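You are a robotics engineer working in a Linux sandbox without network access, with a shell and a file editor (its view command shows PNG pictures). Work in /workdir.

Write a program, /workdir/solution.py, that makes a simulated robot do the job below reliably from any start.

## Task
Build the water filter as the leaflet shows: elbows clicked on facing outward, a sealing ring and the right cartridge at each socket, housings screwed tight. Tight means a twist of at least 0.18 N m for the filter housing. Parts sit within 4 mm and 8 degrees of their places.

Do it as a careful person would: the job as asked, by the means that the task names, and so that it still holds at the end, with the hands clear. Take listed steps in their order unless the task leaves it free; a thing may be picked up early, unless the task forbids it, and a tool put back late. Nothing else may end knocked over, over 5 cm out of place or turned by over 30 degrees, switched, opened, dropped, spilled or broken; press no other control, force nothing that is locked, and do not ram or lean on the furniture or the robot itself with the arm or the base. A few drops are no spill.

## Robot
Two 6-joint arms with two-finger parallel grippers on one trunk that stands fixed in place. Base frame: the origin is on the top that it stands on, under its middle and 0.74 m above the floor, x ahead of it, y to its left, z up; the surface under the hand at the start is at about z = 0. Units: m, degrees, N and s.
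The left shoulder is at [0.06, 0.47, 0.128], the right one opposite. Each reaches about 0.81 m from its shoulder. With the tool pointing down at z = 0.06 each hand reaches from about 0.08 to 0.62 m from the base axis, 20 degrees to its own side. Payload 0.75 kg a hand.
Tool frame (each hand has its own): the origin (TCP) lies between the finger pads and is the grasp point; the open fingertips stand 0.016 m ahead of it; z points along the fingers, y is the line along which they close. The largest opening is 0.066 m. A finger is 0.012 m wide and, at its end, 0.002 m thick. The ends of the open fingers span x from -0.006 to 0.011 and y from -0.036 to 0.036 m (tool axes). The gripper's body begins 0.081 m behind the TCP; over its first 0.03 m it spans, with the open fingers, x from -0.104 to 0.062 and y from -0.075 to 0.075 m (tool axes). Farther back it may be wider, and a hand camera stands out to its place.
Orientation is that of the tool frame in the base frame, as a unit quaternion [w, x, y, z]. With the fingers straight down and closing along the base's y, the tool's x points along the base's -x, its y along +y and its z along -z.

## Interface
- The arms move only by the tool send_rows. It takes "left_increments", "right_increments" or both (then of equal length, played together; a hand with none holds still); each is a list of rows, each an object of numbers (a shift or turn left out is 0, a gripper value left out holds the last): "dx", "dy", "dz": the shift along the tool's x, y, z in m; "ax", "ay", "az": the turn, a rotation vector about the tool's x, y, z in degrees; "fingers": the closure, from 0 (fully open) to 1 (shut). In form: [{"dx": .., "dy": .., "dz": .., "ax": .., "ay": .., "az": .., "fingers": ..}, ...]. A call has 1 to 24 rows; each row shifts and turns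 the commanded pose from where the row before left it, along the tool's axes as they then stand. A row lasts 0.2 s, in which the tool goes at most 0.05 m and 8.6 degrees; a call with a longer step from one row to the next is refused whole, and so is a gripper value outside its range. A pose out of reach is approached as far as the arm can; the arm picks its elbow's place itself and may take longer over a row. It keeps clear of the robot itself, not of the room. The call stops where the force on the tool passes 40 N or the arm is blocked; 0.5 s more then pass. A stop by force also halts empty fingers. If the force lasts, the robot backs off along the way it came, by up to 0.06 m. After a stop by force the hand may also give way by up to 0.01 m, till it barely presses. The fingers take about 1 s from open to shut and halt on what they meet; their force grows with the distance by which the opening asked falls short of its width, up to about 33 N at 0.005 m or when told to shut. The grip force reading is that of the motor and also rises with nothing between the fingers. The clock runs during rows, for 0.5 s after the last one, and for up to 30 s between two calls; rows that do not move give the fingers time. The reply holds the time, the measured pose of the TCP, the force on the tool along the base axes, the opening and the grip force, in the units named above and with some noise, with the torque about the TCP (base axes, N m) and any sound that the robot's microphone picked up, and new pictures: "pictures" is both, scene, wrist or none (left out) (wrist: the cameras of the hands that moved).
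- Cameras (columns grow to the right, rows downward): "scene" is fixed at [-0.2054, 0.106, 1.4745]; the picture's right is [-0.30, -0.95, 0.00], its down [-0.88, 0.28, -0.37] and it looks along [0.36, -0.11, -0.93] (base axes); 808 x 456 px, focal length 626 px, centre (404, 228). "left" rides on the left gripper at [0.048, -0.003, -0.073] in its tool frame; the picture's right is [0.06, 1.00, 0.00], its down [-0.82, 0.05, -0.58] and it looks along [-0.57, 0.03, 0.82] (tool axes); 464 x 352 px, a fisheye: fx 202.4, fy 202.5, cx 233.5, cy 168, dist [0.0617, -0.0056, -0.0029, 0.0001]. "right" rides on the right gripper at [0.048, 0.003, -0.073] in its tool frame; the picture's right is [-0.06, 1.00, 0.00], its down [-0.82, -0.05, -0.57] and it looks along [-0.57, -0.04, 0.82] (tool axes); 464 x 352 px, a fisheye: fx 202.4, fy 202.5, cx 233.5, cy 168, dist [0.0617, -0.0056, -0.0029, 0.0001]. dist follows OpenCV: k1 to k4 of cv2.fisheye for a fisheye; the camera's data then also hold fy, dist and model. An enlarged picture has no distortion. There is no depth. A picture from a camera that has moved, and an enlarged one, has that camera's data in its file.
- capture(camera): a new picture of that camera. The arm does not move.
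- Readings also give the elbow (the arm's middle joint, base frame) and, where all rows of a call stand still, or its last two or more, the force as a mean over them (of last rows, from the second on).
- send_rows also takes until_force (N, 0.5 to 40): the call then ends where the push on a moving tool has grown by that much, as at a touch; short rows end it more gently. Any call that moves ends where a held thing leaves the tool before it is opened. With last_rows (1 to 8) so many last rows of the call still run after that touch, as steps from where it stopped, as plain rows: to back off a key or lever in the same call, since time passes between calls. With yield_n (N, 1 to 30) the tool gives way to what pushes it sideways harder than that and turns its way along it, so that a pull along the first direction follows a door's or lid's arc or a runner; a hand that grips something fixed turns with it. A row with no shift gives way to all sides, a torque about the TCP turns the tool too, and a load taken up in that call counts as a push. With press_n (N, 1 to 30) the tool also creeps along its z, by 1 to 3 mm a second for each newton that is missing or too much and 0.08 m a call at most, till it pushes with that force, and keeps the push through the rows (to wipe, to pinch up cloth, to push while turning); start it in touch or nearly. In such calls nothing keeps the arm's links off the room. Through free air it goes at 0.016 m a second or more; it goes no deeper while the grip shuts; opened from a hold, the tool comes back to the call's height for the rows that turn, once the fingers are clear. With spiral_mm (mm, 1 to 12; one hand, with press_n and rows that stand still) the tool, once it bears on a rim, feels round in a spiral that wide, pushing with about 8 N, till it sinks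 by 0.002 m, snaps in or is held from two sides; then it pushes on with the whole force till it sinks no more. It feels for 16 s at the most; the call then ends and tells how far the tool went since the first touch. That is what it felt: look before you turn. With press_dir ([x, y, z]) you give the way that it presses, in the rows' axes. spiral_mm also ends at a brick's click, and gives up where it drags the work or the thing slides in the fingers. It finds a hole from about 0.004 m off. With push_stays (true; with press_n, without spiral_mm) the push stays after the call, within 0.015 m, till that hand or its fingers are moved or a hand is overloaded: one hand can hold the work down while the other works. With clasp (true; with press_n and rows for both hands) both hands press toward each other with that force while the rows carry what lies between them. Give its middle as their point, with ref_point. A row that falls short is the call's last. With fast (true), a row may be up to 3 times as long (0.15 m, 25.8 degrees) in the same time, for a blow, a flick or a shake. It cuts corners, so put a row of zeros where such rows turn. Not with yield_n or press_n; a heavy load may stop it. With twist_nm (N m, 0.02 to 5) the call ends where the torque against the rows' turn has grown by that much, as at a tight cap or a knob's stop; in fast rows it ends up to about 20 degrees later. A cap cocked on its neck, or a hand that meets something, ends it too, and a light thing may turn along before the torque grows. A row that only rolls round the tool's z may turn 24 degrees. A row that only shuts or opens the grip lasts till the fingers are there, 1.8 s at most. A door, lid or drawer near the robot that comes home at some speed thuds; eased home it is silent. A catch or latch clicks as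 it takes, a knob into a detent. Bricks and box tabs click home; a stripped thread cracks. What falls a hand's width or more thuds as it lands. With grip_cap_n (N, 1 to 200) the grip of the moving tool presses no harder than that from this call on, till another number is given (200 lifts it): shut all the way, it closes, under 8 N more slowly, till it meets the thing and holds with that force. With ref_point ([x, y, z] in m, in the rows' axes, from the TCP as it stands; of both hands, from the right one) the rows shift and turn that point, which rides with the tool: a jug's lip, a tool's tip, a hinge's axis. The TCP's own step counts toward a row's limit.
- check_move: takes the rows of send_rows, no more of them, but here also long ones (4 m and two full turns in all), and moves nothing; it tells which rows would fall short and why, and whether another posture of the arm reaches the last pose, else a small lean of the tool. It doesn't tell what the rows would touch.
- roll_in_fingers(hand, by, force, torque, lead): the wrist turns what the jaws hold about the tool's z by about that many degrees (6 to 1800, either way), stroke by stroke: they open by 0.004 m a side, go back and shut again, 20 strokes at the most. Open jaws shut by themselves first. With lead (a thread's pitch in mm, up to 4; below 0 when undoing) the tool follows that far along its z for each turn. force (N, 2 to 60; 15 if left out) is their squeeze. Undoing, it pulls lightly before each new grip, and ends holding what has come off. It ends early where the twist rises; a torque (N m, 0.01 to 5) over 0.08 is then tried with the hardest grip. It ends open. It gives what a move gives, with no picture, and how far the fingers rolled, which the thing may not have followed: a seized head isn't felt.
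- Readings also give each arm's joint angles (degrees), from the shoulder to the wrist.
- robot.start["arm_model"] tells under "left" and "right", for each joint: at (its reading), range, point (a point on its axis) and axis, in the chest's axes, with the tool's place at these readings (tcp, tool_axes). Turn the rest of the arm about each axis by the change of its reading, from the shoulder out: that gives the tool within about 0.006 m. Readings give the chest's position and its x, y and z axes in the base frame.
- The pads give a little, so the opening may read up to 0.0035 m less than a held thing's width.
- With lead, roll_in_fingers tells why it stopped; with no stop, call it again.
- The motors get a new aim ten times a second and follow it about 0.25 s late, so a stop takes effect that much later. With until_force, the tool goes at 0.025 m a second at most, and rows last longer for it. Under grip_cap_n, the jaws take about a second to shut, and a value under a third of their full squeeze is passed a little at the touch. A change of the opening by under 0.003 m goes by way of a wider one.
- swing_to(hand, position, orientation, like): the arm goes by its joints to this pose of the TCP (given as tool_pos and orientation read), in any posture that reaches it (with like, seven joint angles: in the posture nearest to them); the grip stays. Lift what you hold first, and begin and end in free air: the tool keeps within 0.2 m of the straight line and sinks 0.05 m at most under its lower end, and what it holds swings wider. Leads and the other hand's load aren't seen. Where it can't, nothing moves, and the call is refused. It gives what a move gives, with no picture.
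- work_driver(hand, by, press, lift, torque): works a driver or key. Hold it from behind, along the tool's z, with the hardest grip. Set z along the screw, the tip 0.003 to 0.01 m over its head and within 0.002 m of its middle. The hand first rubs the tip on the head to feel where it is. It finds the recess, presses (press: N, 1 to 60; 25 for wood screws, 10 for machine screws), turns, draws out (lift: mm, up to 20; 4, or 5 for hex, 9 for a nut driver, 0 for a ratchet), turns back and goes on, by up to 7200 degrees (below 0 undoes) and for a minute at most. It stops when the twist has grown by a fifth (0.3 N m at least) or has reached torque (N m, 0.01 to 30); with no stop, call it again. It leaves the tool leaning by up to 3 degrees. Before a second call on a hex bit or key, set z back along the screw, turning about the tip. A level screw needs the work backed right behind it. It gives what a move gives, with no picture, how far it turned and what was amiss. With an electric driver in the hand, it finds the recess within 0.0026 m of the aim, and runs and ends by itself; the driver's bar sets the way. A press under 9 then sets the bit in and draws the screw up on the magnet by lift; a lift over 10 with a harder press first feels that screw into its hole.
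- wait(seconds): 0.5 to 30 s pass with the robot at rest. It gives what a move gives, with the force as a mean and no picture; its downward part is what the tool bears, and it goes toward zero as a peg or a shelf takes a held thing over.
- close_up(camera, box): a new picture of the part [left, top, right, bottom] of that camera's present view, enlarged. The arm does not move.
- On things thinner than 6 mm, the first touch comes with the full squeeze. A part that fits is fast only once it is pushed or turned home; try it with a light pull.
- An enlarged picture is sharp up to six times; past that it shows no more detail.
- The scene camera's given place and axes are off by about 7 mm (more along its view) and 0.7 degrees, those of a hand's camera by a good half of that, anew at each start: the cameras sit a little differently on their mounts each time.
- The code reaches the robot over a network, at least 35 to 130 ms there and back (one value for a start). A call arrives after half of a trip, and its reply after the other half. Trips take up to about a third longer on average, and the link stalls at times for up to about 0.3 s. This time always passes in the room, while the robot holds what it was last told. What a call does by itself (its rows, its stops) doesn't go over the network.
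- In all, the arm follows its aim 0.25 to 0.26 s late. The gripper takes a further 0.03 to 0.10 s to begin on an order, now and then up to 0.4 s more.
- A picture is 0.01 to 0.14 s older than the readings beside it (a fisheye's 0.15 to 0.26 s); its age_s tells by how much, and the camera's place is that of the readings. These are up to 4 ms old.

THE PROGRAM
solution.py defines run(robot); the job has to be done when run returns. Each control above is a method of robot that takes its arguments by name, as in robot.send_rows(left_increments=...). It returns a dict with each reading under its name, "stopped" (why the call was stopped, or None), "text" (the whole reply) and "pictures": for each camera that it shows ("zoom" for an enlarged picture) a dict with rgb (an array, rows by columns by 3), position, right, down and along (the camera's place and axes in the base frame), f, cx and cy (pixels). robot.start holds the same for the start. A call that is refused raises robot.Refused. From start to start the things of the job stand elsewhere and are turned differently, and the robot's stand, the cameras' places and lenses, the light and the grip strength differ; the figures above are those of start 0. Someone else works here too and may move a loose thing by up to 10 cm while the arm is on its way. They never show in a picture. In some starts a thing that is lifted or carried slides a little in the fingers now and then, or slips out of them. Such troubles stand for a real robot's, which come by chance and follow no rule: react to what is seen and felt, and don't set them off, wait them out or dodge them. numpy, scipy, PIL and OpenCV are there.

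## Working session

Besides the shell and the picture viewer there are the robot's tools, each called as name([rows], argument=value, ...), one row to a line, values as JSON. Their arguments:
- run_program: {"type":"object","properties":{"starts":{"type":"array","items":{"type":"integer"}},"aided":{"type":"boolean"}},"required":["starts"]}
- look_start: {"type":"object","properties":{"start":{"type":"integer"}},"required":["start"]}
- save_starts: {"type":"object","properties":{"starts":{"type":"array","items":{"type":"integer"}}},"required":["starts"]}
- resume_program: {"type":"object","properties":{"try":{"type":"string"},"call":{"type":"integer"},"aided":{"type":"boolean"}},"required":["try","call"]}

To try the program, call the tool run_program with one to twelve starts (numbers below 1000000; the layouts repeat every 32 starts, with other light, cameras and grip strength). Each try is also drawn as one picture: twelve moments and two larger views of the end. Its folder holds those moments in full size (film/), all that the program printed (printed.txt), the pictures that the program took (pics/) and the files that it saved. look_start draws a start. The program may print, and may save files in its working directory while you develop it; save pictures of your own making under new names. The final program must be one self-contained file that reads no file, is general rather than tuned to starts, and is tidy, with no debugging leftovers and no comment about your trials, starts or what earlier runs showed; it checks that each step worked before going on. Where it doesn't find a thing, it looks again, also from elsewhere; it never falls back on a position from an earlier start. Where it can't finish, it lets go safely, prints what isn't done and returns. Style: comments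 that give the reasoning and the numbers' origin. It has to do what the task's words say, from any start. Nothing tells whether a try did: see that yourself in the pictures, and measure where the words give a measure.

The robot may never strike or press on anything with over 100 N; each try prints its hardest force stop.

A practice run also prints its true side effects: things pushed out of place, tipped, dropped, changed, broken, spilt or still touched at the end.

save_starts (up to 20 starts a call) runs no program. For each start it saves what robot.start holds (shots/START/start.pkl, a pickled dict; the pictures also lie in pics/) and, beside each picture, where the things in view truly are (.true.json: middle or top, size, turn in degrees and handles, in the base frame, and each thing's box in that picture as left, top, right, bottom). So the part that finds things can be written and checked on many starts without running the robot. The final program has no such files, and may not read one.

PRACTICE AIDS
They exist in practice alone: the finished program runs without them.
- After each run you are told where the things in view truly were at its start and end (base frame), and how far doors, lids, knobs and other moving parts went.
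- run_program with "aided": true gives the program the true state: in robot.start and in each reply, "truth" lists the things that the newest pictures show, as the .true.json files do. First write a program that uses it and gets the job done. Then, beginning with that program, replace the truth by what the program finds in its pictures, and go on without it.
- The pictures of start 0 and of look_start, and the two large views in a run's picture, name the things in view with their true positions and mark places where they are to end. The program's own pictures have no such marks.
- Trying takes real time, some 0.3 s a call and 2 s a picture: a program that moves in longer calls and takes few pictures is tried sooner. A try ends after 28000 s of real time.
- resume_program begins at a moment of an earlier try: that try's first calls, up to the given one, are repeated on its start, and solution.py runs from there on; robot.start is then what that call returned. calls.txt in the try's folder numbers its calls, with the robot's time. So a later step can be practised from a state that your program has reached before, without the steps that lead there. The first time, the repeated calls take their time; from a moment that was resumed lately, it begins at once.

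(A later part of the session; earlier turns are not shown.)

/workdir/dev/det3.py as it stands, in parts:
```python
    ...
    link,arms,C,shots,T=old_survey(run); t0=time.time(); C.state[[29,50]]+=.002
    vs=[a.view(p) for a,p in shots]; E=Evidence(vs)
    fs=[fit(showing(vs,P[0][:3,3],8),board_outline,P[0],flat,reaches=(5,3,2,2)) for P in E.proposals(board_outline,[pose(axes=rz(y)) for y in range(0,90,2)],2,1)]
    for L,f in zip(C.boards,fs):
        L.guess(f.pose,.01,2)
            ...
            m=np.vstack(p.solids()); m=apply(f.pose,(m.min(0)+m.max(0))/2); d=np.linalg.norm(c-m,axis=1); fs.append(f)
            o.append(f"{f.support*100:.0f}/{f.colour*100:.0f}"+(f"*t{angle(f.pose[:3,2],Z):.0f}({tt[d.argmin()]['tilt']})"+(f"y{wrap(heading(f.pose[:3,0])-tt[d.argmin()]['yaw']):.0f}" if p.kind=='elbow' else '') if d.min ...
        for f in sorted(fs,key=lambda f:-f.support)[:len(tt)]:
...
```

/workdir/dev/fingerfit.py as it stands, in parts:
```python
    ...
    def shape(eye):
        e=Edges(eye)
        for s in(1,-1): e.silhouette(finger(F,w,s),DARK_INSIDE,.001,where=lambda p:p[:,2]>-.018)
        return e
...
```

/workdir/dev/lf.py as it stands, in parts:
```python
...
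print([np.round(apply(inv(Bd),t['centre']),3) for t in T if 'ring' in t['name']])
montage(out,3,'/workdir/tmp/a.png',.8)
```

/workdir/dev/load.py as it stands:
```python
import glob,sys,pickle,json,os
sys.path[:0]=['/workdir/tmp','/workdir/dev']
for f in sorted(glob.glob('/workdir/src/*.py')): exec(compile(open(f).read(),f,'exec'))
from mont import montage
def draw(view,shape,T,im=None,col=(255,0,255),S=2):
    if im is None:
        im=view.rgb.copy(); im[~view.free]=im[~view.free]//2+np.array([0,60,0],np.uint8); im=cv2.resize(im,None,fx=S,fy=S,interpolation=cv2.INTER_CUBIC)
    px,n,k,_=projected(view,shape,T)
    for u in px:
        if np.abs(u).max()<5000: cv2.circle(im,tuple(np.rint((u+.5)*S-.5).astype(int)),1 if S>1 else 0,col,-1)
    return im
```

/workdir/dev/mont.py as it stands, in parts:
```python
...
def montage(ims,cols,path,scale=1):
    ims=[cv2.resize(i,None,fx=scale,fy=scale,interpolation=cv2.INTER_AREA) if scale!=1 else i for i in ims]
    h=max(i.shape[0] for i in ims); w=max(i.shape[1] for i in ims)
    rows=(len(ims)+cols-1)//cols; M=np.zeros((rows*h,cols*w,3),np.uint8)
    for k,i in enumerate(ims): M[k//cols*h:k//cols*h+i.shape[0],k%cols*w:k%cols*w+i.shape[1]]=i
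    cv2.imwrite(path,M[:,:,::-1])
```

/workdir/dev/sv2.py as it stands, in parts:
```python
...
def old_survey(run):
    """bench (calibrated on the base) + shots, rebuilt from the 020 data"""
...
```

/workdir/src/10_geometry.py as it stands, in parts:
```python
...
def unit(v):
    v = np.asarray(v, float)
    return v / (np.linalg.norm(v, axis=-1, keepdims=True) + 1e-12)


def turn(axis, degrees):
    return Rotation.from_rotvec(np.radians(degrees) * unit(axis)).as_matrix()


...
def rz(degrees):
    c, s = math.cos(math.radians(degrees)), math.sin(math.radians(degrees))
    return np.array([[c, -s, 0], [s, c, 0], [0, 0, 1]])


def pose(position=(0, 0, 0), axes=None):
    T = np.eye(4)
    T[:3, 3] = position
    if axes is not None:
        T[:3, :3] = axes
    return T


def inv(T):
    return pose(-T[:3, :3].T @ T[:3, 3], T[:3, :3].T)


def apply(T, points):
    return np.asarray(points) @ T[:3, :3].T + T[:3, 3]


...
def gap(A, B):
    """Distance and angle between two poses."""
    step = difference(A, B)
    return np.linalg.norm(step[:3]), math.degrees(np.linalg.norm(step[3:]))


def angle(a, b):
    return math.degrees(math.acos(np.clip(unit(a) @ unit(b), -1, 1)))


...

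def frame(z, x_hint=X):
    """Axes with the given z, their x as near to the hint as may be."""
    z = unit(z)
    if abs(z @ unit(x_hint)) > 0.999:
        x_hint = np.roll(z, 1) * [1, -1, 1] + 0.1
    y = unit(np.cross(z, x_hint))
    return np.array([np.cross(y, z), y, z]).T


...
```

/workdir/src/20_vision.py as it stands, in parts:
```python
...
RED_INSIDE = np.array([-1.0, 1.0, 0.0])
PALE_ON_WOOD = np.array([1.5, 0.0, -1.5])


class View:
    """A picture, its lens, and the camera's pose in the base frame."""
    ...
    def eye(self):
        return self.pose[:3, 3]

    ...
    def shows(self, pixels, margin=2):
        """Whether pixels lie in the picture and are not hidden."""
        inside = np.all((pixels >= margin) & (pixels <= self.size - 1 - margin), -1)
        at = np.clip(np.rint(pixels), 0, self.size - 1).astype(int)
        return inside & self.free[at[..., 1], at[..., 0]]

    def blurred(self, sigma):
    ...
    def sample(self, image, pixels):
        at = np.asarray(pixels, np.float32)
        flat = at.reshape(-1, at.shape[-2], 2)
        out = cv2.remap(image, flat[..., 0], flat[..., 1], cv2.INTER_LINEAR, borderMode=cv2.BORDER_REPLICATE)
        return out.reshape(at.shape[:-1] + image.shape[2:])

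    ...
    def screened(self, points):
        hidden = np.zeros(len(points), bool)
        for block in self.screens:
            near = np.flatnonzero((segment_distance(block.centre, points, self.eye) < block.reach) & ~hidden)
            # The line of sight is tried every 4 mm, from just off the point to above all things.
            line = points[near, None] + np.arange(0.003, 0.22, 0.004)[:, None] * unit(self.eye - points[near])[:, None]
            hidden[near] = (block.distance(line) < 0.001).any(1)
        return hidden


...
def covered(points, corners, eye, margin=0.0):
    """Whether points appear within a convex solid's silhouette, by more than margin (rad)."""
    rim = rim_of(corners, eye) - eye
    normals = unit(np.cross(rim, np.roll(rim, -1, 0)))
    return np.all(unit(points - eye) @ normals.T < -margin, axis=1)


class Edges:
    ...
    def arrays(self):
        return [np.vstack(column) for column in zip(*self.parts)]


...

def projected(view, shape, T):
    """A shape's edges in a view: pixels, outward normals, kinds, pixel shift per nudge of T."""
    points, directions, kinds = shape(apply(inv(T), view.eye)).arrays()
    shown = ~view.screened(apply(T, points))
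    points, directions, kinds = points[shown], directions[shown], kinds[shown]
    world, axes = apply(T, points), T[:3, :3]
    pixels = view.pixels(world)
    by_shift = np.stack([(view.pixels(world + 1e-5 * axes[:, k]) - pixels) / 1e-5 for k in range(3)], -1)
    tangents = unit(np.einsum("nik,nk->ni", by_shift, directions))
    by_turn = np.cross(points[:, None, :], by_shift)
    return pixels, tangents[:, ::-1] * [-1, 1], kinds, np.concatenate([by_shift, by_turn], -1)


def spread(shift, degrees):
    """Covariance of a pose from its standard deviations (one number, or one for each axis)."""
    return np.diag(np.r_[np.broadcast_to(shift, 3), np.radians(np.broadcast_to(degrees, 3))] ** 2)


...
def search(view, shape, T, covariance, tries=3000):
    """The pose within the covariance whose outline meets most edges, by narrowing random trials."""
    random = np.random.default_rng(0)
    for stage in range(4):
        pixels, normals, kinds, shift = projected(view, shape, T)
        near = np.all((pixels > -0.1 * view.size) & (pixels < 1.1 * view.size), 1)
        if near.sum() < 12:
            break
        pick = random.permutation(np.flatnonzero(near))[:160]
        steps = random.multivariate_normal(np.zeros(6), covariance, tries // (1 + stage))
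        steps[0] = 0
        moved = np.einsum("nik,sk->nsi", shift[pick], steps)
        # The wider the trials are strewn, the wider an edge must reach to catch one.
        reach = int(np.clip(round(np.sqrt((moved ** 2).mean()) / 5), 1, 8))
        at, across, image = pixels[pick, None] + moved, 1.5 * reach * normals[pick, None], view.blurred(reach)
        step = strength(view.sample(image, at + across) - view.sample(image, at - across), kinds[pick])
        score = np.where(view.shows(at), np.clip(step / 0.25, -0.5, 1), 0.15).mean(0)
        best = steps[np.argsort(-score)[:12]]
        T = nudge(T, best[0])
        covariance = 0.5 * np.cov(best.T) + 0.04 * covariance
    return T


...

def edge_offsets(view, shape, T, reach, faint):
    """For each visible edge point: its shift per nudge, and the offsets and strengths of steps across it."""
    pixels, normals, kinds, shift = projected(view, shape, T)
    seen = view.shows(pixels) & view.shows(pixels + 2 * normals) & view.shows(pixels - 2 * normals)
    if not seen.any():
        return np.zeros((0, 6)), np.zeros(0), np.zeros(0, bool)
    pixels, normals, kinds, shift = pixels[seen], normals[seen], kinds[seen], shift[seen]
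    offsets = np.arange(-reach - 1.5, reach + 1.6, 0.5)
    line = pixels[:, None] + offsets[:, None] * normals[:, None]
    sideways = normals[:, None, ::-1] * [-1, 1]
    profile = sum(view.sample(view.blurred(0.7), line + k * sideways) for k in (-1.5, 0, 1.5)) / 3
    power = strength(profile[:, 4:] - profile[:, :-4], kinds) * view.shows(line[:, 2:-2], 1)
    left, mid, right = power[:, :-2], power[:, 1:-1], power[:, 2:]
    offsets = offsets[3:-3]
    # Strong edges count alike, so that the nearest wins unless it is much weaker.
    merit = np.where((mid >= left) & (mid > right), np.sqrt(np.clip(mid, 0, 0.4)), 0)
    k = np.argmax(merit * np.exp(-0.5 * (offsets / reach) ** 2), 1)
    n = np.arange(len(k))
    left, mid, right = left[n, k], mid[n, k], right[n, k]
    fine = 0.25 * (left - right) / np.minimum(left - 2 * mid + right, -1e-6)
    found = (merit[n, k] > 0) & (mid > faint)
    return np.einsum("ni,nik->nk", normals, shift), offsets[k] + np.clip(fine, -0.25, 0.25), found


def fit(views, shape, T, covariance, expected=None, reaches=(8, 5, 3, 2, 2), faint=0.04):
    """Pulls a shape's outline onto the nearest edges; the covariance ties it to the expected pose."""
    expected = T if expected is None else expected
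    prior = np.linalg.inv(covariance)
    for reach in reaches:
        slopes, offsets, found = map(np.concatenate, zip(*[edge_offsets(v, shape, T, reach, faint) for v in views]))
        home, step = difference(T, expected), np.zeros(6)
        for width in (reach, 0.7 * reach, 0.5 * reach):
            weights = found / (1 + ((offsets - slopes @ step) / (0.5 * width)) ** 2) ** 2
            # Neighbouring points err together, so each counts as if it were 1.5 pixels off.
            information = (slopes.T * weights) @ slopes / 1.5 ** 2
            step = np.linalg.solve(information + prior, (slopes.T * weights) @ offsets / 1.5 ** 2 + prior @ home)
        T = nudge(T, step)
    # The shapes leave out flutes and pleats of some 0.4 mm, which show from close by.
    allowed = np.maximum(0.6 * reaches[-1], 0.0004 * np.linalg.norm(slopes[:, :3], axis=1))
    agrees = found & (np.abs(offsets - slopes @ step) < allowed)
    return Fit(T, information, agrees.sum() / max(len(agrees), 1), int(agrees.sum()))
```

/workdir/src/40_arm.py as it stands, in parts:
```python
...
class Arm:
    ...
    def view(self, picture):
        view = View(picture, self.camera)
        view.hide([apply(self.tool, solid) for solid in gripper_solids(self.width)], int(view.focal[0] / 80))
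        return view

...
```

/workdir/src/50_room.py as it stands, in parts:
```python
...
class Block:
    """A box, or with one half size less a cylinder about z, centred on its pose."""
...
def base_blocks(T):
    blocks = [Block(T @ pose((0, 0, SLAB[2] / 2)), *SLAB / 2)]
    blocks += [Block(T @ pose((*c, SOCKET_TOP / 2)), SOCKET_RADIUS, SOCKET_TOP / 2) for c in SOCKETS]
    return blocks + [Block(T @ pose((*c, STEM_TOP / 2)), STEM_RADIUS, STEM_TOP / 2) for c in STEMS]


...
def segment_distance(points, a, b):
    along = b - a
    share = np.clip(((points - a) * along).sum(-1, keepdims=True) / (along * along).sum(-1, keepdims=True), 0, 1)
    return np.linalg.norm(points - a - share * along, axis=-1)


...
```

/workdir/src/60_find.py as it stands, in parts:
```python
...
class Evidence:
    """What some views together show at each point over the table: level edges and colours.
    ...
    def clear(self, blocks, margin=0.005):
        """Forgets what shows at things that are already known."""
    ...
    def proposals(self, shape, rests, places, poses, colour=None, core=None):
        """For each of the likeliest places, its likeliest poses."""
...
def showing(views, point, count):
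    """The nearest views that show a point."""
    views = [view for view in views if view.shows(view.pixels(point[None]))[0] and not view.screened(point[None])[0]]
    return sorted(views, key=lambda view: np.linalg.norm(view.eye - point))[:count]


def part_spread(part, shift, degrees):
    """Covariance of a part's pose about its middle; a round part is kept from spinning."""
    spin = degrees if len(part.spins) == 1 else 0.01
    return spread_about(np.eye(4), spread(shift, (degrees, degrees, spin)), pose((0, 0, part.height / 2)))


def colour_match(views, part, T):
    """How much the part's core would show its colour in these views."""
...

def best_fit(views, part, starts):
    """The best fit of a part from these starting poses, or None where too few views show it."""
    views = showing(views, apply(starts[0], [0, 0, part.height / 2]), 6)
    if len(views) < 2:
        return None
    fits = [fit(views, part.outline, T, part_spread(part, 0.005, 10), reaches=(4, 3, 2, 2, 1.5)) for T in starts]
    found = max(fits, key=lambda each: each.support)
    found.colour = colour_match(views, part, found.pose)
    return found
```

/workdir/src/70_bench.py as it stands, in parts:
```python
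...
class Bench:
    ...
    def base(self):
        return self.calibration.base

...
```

```bash
cd /workdir; python3 - <<'EOF'
import re
s=open('src/10_geometry.py').read()
s=s.replace('''    return v / (np.linalg.norm(v, axis=-1, keepdims=True) + 1e-12)
''','''    return v / (np.sqrt((v * v).sum(-1, keepdims=True)) + 1e-12)


def cross(a, b):
    """As np.cross, which is several times slower on small arrays."""
    return a[..., [1, 2, 0]] * b[..., [2, 0, 1]] - a[..., [2, 0, 1]] * b[..., [1, 2, 0]]
''')
head,tail=s.split('def turn(')
s=head+'def turn('+tail.replace('np.cross(','cross(')
s=s.replace('''def frame(z, x_hint=X):
    """Axes with the given z, their x as near to the hint as may be."""
    z = unit(z)
    if abs(z @ unit(x_hint)) > 0.999:
        x_hint = np.roll(z, 1) * [1, -1, 1] + 0.1
    y = unit(cross(z, x_hint))
''','''def frame(z):
    """Axes with the given z, their x as near to the base frame's x as may be."""
    z = unit(z)
    y = unit(cross(z, X if abs(z[0]) < 0.999 else Y))
''')
open('src/10_geometry.py','w').write(s)
s=open('src/20_vision.py').read()
s=s.replace('np.cross(','cross(')
s=s.replace('''        for block in self.screens:
            near = np.flatnonzero((segment_distance(block.centre, points, self.eye) < block.reach) & ~hidden)
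''','''        if not self.screens:
            return hidden
        centres, reaches = np.array([b.centre for b in self.screens]), np.array([b.reach for b in self.screens])
        passes = segment_distance(centres[:, None], points, self.eye) < reaches[:, None]
        for k in np.flatnonzero(passes.any(1)):
            block, near = self.screens[k], np.flatnonzero(passes[k] & ~hidden)
''')
s=s.replace('''def projected(view, shape, T):
    """A shape's edges in a view: pixels, outward normals, kinds, pixel shift per nudge of T."""
    points, directions, kinds = shape(apply(inv(T), view.eye)).arrays()
    shown = ~view.screened(apply(T, points))
    points, directions, kinds = points[shown], directions[shown], kinds[shown]
    world, axes = apply(T, points), T[:3, :3]
    pixels = view.pixels(world)
    by_shift = np.stack([(view.pixels(world + 1e-5 * axes[:, k]) - pixels) / 1e-5 for k in range(3)], -1)
''','''def visible_edges(view, shape, T):
    columns = shape(apply(inv(T), view.eye)).arrays()
    shown = ~view.screened(apply(T, columns[0]))
    return [column[shown] for column in columns]


def projected(view, edges, T):
    """Edges in a view: pixels, outward normals, kinds, and each pixel's shift per nudge of T."""
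    points, directions, kinds = edges
    around = view.pixels(apply(T, points[:, None] + 1e-5 * np.eye(4, 3)))
    pixels, by_shift = around[:, 3], np.swapaxes(around[:, :3] - around[:, 3:], 1, 2) / 1e-5
''')
s=s.replace("        pixels, normals, kinds, shift = projected(view, shape, T)\n        near","        pixels, normals, kinds, shift = projected(view, visible_edges(view, shape, T), T)\n        near")
s=s.replace("def edge_offsets(view, shape, T, reach, faint):","def edge_offsets(view, edges, T, reach):").replace("    pixels, normals, kinds, shift = projected(view, shape, T)\n    seen = view.shows(pixels) & view.shows(pixels + 2 * normals) & view.shows(pixels - 2 * normals)","    pixels, normals, kinds, shift = projected(view, edges, T)\n    seen = view.shows(pixels + np.array([-2, 0, 2])[:, None, None] * normals).all(0)")
s=s.replace("(mid > faint)","(mid > FAINT)").replace(", reaches=(8, 5, 3, 2, 2), faint=0.04):",", reaches=(8, 5, 3, 2, 2)):")
s=s.replace('''    for reach in reaches:
        slopes, offsets, found = map(np.concatenate, zip(*[edge_offsets(v, shape, T, reach, faint) for v in views]))
''','''    edges = traced_at = None
    for reach in reaches:
        # Which points make up the outline hardly changes until the shape has moved some way.
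        if edges is None or np.any(np.greater(gap(T, traced_at), (0.003, 3))):
            edges, traced_at = [visible_edges(view, shape, T) for view in views], T
        slopes, offsets, found = map(np.concatenate, zip(*[edge_offsets(*pair, T, reach) for pair in zip(views, edges)]))
''')
s=s.replace('''PALE_ON_WOOD = np.array([1.5, 0.0, -1.5])
''','''PALE_ON_WOOD = np.array([1.5, 0.0, -1.5])
# Weaker steps than this are no edges; the pictures' grain makes about half of it.
FAINT = 0.04
''')
s=s.replace('''        inside = np.all((pixels >= margin) & (pixels <= self.size - 1 - margin), -1)
        at = np.clip(np.rint(pixels), 0, self.size - 1).astype(int)
        return inside & self.free[at[..., 1], at[..., 0]]
''','''        col, row = (pixels[..., 0] + 0.5).astype(int), (pixels[..., 1] + 0.5).astype(int)
        inside = (col >= margin) & (col < self.size[0] - margin) & (row >= margin) & (row < self.size[1] - margin)
        return inside & self.free[row * inside, col * inside]
''')
open('src/20_vision.py','w').write(s)
s=open('dev/load.py').read()
s=s.replace("projected(view,shape,T)","projected(view,visible_edges(view,shape,T),T)")
open('dev/load.py','w').write(s)

s=open('src/60_find.py').read()
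i=s.index('def best_fit(')
s=s[:i]+'''def agreement(views, shape, T):
    """The support for a pose when each view may be off by what the calibration leaves over."""
    fits = [fit([view], shape, T, spread(0.0015, 0.7), reaches=(3, 2)) for view in views]
    return sum(each.count for each in fits) / max(sum(each.count / max(each.support, 0.01) for each in fits), 1)


def best_fit(views, part, starts):
    """The best fit of a part from these starting poses, or None where too few views show it."""
    views = showing(views, apply(starts[0], [0, 0, part.height / 2]), 5)
    if len(views) < 2:
        return None
    loose = part_spread(part, 0.005, 10)
    rough = sorted((fit(views, part.outline, T, loose, reaches=(4, 3)) for T in starts), key=lambda each: -each.support)
    fits = [fit(views, part.outline, each.pose, loose, reaches=(2, 2)) for each in rough[:1 + len(rough) // 2]
            if each.support > rough[0].support - 0.12]
    for each in fits:
        each.support = agreement(views, part.outline, each.pose)
    found = max(fits, key=lambda each: each.support)
    found.colour = colour_match(views, part, found.pose)
    found.all = fits
    return found
'''
open('src/60_find.py','w').write(s)
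s=open('dev/det3.py').read()
s=s.replace("""    vs=[a.view(p) for a,p in shots]; E=Evidence(vs)
    lf=[fit(vs,leaflet_outline,P[0],flat,reaches=(5,3,2,2)) for P in E.proposals(leaflet_outline,[pose(axes=rz(y)) for y in range(-130,-50,2)],12,1)]
    print(run,'boards',[round(f.support,2) for f in fs],'leaflet',[round(f.support,2) for f in lf],round(time.time()-t0))""","""    E.clear(base_blocks(C.base.pose)+[Block(L.pose,.125,.125,.02) for L in C.boards],.01)
    props=E.proposals(leaflet_outline,[pose(axes=rz(y)) for y in range(-120,-60,1)],6,1)
    vs=[a.view(p) for a,p in shots]; E=Evidence(vs)
    lf=[fit(showing(vs,P[0][:3,3],8) or vs,leaflet_outline,P[0],flat,reaches=(8,5,3,2)) for P in props]
    t=[t for t in T if t['name']=='leaflet'][0]; L0=pose([*t['centre'][:2],0],rz(t['yaw']))@pose((0,-.096,0))
    print(run,'boards',[f'{f.support:.2f}' for f in fs],'leaflet',[f'{f.support:.2f}'+'*'*int(gap(f.pose,L0)[0]<.015) for f in lf],round(time.time()-t0))""")
s=s.replace("""if d.min()<.02 else ""))""","""+''.join(f"<{g.support*100:.0f}>" for g in f.all if gap(g.pose,f.pose)[1]>25 and (p.kind!='cartridge' or 25<angle(g.pose[:3,2],f.pose[:3,2])<155) and (p.kind=='elbow' or angle(g.pose[:3,2],f.pose[:3,2])>25)) if d.min()<.02 else ""))""")
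open('dev/det3.py','w').write(s)
EOF
cd dev; (python3 det3.py 020_start0 020_start1 020_start10 020_start11 020_start16 > ../tmp/d1.txt 2>&1 &) ; python3 det3.py 020_start19 020_start2 020_start4 020_start5 020_start7 020_start9 > ../tmp/d2.txt 2>&1; cat ../tmp/d1.txt ../tmp/d2.txt | grep -v 'sealing\|membrane'| cut -c1-170;  cat ../tmp/d1.txt ../tmp/d2.txt | grep 'sealing\|membrane' | cut -c11-70 | paste - -
```

```text
020_start0 boards ['0.86', '0.65'] leaflet ['0.67*', '0.42', '0.33', '0.38'] 22
   blue elb 72/96*t14(93)y-80<71><61><62><54> 38/33 41/22 34/0 34/59 (13)
   green el 84/98*t6(0)y-1 (3)
   carbon c 100/72*t0(0) 26/53 37/72 31/49 22/51 (4)
   filter h 85/100*t0(0) 81/99*t0(0) 23/76 38/99 35/62 45/75 34/78 39/45 46/99 37/100 39/81 89/52*t90(90) (11)
   sediment 94/43*t0(0) 58/77 68/80 54/85 37/50 45/80 42/43 44/39 47/44 39/46 53/89 40/77 (5)
020_start1 boards ['0.84', '0.87'] leaflet ['0.87*', '0.53', '0.34', '0.41', '0.19', '0.33'] 20
   blue elb 83/99*t98(93)y180 43/17 33/6 36/72 26/73 (9)
   green el 85/100*t98(93)y4 (4)
   carbon c 98/73*t1(0) 17/50 39/64 25/45 31/31 (4)
   filter h 86/100*t0(0) 90/100*t0(0) 45/48 42/82 41/77 36/58 45/77 38/78 86/77*t90(90) 32/50 36/31 40/95 (8)
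   sediment 94/38*t1(0) 65/85 66/82 63/72 45/52 35/40 31/82 40/36 38/39 40/56 43/82 47/98 (10)
020_start10 boards ['0.84', '0.77'] leaflet ['0.77*', '0.18', '0.18', '0.26', '0.18', '0.22'] 26
   blue elb 63/95*t84(93)y178 51/95 30/88 69/23 (9)
   green el 72/91*t7(0)y0<57> (3)
   carbon c 93/83*t1(0) 34/64 19/71 33/56 22/46 (2)
   filter h 77/100*t1(0) 72/100*t1(0) 76/98*t0(0)<62> 32/100 35/74 30/70 23/50 25/77 29/86 33/84 28/99 39/63 (6)
   sediment 93/45*t1(0) 61/83 65/90 51/66 55/91 39/74 48/89 49/37 29/59 62/39 41/81 42/87 (5)
020_start11 boards ['0.82', '0.83'] leaflet ['0.68*', '0.26', '0.43', '0.17', '0.53', '0.40'] 19
   blue elb 70/92*t8(0)y-179<56><57> 31/69 15/30 60/27 (10)
   green el 81/93*t9(0)y-1 (2)
   carbon c 90/77*t1(0) 29/43 23/60 17/42 25/45 (5)
   filter h 86/100*t0(0)<61> 90/83*t89(90)<87> 22/89 28/87 58/61 29/75 69/49*t88(90)<56> 33/74 30/87 55/72 33/83 39/79 (6)
   sediment 90/87*t91(90) 56/72 60/84 52/82 45/62 39/49 51/49 53/51 47/49 46/72 43/70 23/76 (4)
020_start16 boards ['0.81', '0.85'] leaflet ['0.87', '0.25', '0.30', '0.49', '0.26', '0.51'] 19
   blue elb 80/94*t8(0)y-179 31/89 65/99 76/28 67/21 (7)
   green el 89/100*t7(0)y0 (2)
   carbon c 98/82*t0(0) 26/66 27/55 25/66 25/41 (2)
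   filter h 87/100*t0(0) 79/100*t0(0) 93/76*t90(90)<83> 36/35 35/75 33/83 31/90 30/64 58/65 30/84 37/76 45/98 (7)
   sediment 94/40*t1(0) 52/92 58/86 54/71 60/76 49/55 69/86 42/46 43/44 38/81 41/57 45/55 (8)
020_start19 boards ['0.72', '0.68'] leaflet ['0.87*', '0.09', '0.30', '0.28', '0.46', '0.07'] 20
   blue elb 76/93*t10(0)y-178<62> - (2)
   green el 67/89*t10(0)y-1 (3)
   carbon c 97/49*t90(90) 32/73 27/19 26/47 30/69 (4)
   filter h 77/100*t1(0) 77/100*t1(0) 29/71 27/64 18/73 23/63 53/79 33/90 33/71 22/62 32/73 73/61*t90(90) (12)
   sediment 96/43*t0(0) 51/82 50/85 56/68 42/93 42/93 37/57 41/82 35/55 46/45 37/69 33/39 (8)
020_start2 boards ['0.81', '0.64'] leaflet ['0.17', '0.14', '0.14', '0.87*', '0.18', '0.17'] 20
   blue elb 66/84*t14(0)y180<52> - 48/44 48/44 (9)
   green el 67/92*t14(0)y0 (3)
   carbon c 92/70*t74(75) 13/40 26/43 30/52 24/54 (4)
   filter h 81/100*t0(0) 85/100*t0(0) 75/100*t0(0)<56> 28/75 40/91 31/78 31/82 36/80 41/49 26/51 38/43 25/81 (12)
   sediment 98/47*t0(0) 34/98 51/96 59/88 37/61 56/85 31/99 56/72 53/90 41/100 37/77 42/51 (11)
020_start4 boards ['0.76', '0.89'] leaflet ['0.28', '0.63*', '0.26'] 25
   blue elb 68/96*t98(93)y178<65><60><61> 32/56 36/56 74/39 59/36 (9)
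   green el 56/91*t174(180)y26<53><53><51> (3)
   carbon c 100/72*t1(0) 32/57 25/45 21/37 29/58 (4)
   filter h 85/100*t0(0) 81/100*t0(0) 34/71 35/54 37/75 18/52 38/64 31/95 39/74 - 62/52 21/70 (7)
   sediment 94/38*t1(0) 62/73 41/37 69/37 48/41 64/80 29/46 40/65 46/50 34/33 41/75 35/39 (6)
020_start5 boards ['0.78', '0.74'] leaflet ['0.87*', '0.40', '0.39', '0.29', '0.29', '0.39'] 16
   blue elb 77/95*t8(0)y177 - 71/34 (5)
   green el 82/92*t95(93)y2 (4)
   carbon c 92/75*t1(0) 27/45 27/37 29/63 19/58 (5)
   filter h 86/100*t1(0) 89/100*t0(0) 84/99*t0(0) 23/71 37/42 32/97 35/75 34/91 25/36 32/87 28/88 - (11)
   sediment 91/40*t1(0) 57/85 61/78 36/52 56/72 37/51 31/44 38/52 38/91 41/64 46/91 35/46 (9)
020_start7 boards ['0.83', '0.71'] leaflet ['0.23', '0.81*', '0.26', '0.37', '0.38', '0.12'] 23
   blue elb 76/91*t10(0)y-179<56> - 67/29 (6)
   green el 78/94*t10(0)y3<58><67> (3)
   carbon c 95/50*t87(90) 34/81 27/62 23/44 25/22 (3)
   filter h 90/100*t0(0) 79/100*t1(0) 83/100*t1(0) 29/77 44/45 40/71 35/75 31/84 50/86 27/90 54/93 34/88 (10)
   sediment 92/48*t1(0) 70/90 67/90 35/56 57/80 26/84 34/90 43/52 42/44 37/37 38/64 51/54 (9)
020_start9 boards ['0.73', '0.69'] leaflet ['0.29', '0.60*', '0.40'] 21
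   blue elb 72/99*t8(0)y175 33/99 31/99 68/31 (8)
   green el 74/96*t6(0)y6 (3)
   carbon c 70/77*t2(0) 34/66 37/70 27/52 21/48 (3)
   filter h 87/100*t1(0) 75/100*t1(0) 72/100*t1(0) 35/59 30/77 30/100 34/82 35/99 38/85 26/87 26/100 33/90 (10)
   sediment 92/49*t1(0) 54/73 56/82 26/60 40/47 31/51 31/87 43/53 34/69 34/49 42/69 44/90 (9)
  96/99*t1(0) 94/99*t1(0) 97/99*t1(0) (4)	e 99/100*t0(0) 25/43 (2)
  95/100*t1(0) 95/99*t1(0) 94/100*t1(0) (3)	e 99/100*t1(0) (1)
  96/99*t1(0) 96/98*t1(0) 95/96*t1(0) (3)	e 89/100*t92(90) 32/35 (2)
  95/99*t1(0) 97/98*t1(0) 95/95*t1(0) (3)	e 71/100*t1(0) 24/43 (3)
  98/100*t1(0) 96/98*t0(0) 96/100*t2(0) (3)	e 90/100*t89(90) 24/40 (3)
  97/100*t0(0) 96/100*t1(0) 98/100*t1(0) (2)	e 98/100*t1(0) 27/30 (1)
  95/100*t1(0) 96/100*t0(0) 94/100*t0(0) (2)	e 100/100*t1(0) (2)
  94/100*t1(0) 94/100*t1(0) 95/99*t1(0) (3)	e 94/100*t1(0) 47/95*t5(0)<21><21> (2)
  96/99*t3(0) 96/99*t1(0) 95/97*t1(0) (4)	e 74/100*t1(0) 25/33 (3)
  97/100*t1(0) 96/97*t1(0) 97/98*t1(0) (3)	e 99/100*t2(0) 25/42 28/39 (3)
  94/95*t2(0) 94/92*t1(0) 94/90*t0(0) (3)	e 88/99*t85(90) 18/25 (2)
```

```bash
cd /workdir/dev; cat > lh.py <<'EOF'
from sv2 import *
out=[]
for run,c in (('020_start4',(.5,-.127)),('020_start19',(.528,-.32)),('020_start11',(.371,-.545))):
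    link,arms,C,shots,T=old_survey(run); vs=[a.view(p) for a,p in shots]; c=np.array([*c,.028])
    V=sorted(vs,key=lambda v:np.linalg.norm(v.eye-c))
    V=[v for v in V if v.shows(v.pixels(c[None]))[0]][:6]
    g=np.stack(np.meshgrid(np.linspace(-.1,.1,240),np.linspace(-.1,.1,240),[0],indexing='ij'),-1)[:,:,0]+c
    for v in V:
        px=v.pixels(g); im=v.sample(v.rgb,px); im[~v.shows(px)]//=2; cv2.putText(im,f'{angle(v.eye-c,Z):.0f}',(5,20),0,.6,(255,0,0),2); out.append(im)
    out+=[out[-1]*0]*(6-len(V))
montage(out,6,'/workdir/tmp/a.png',1)
EOF
python3 lh.py
```

```text
(no output)
```

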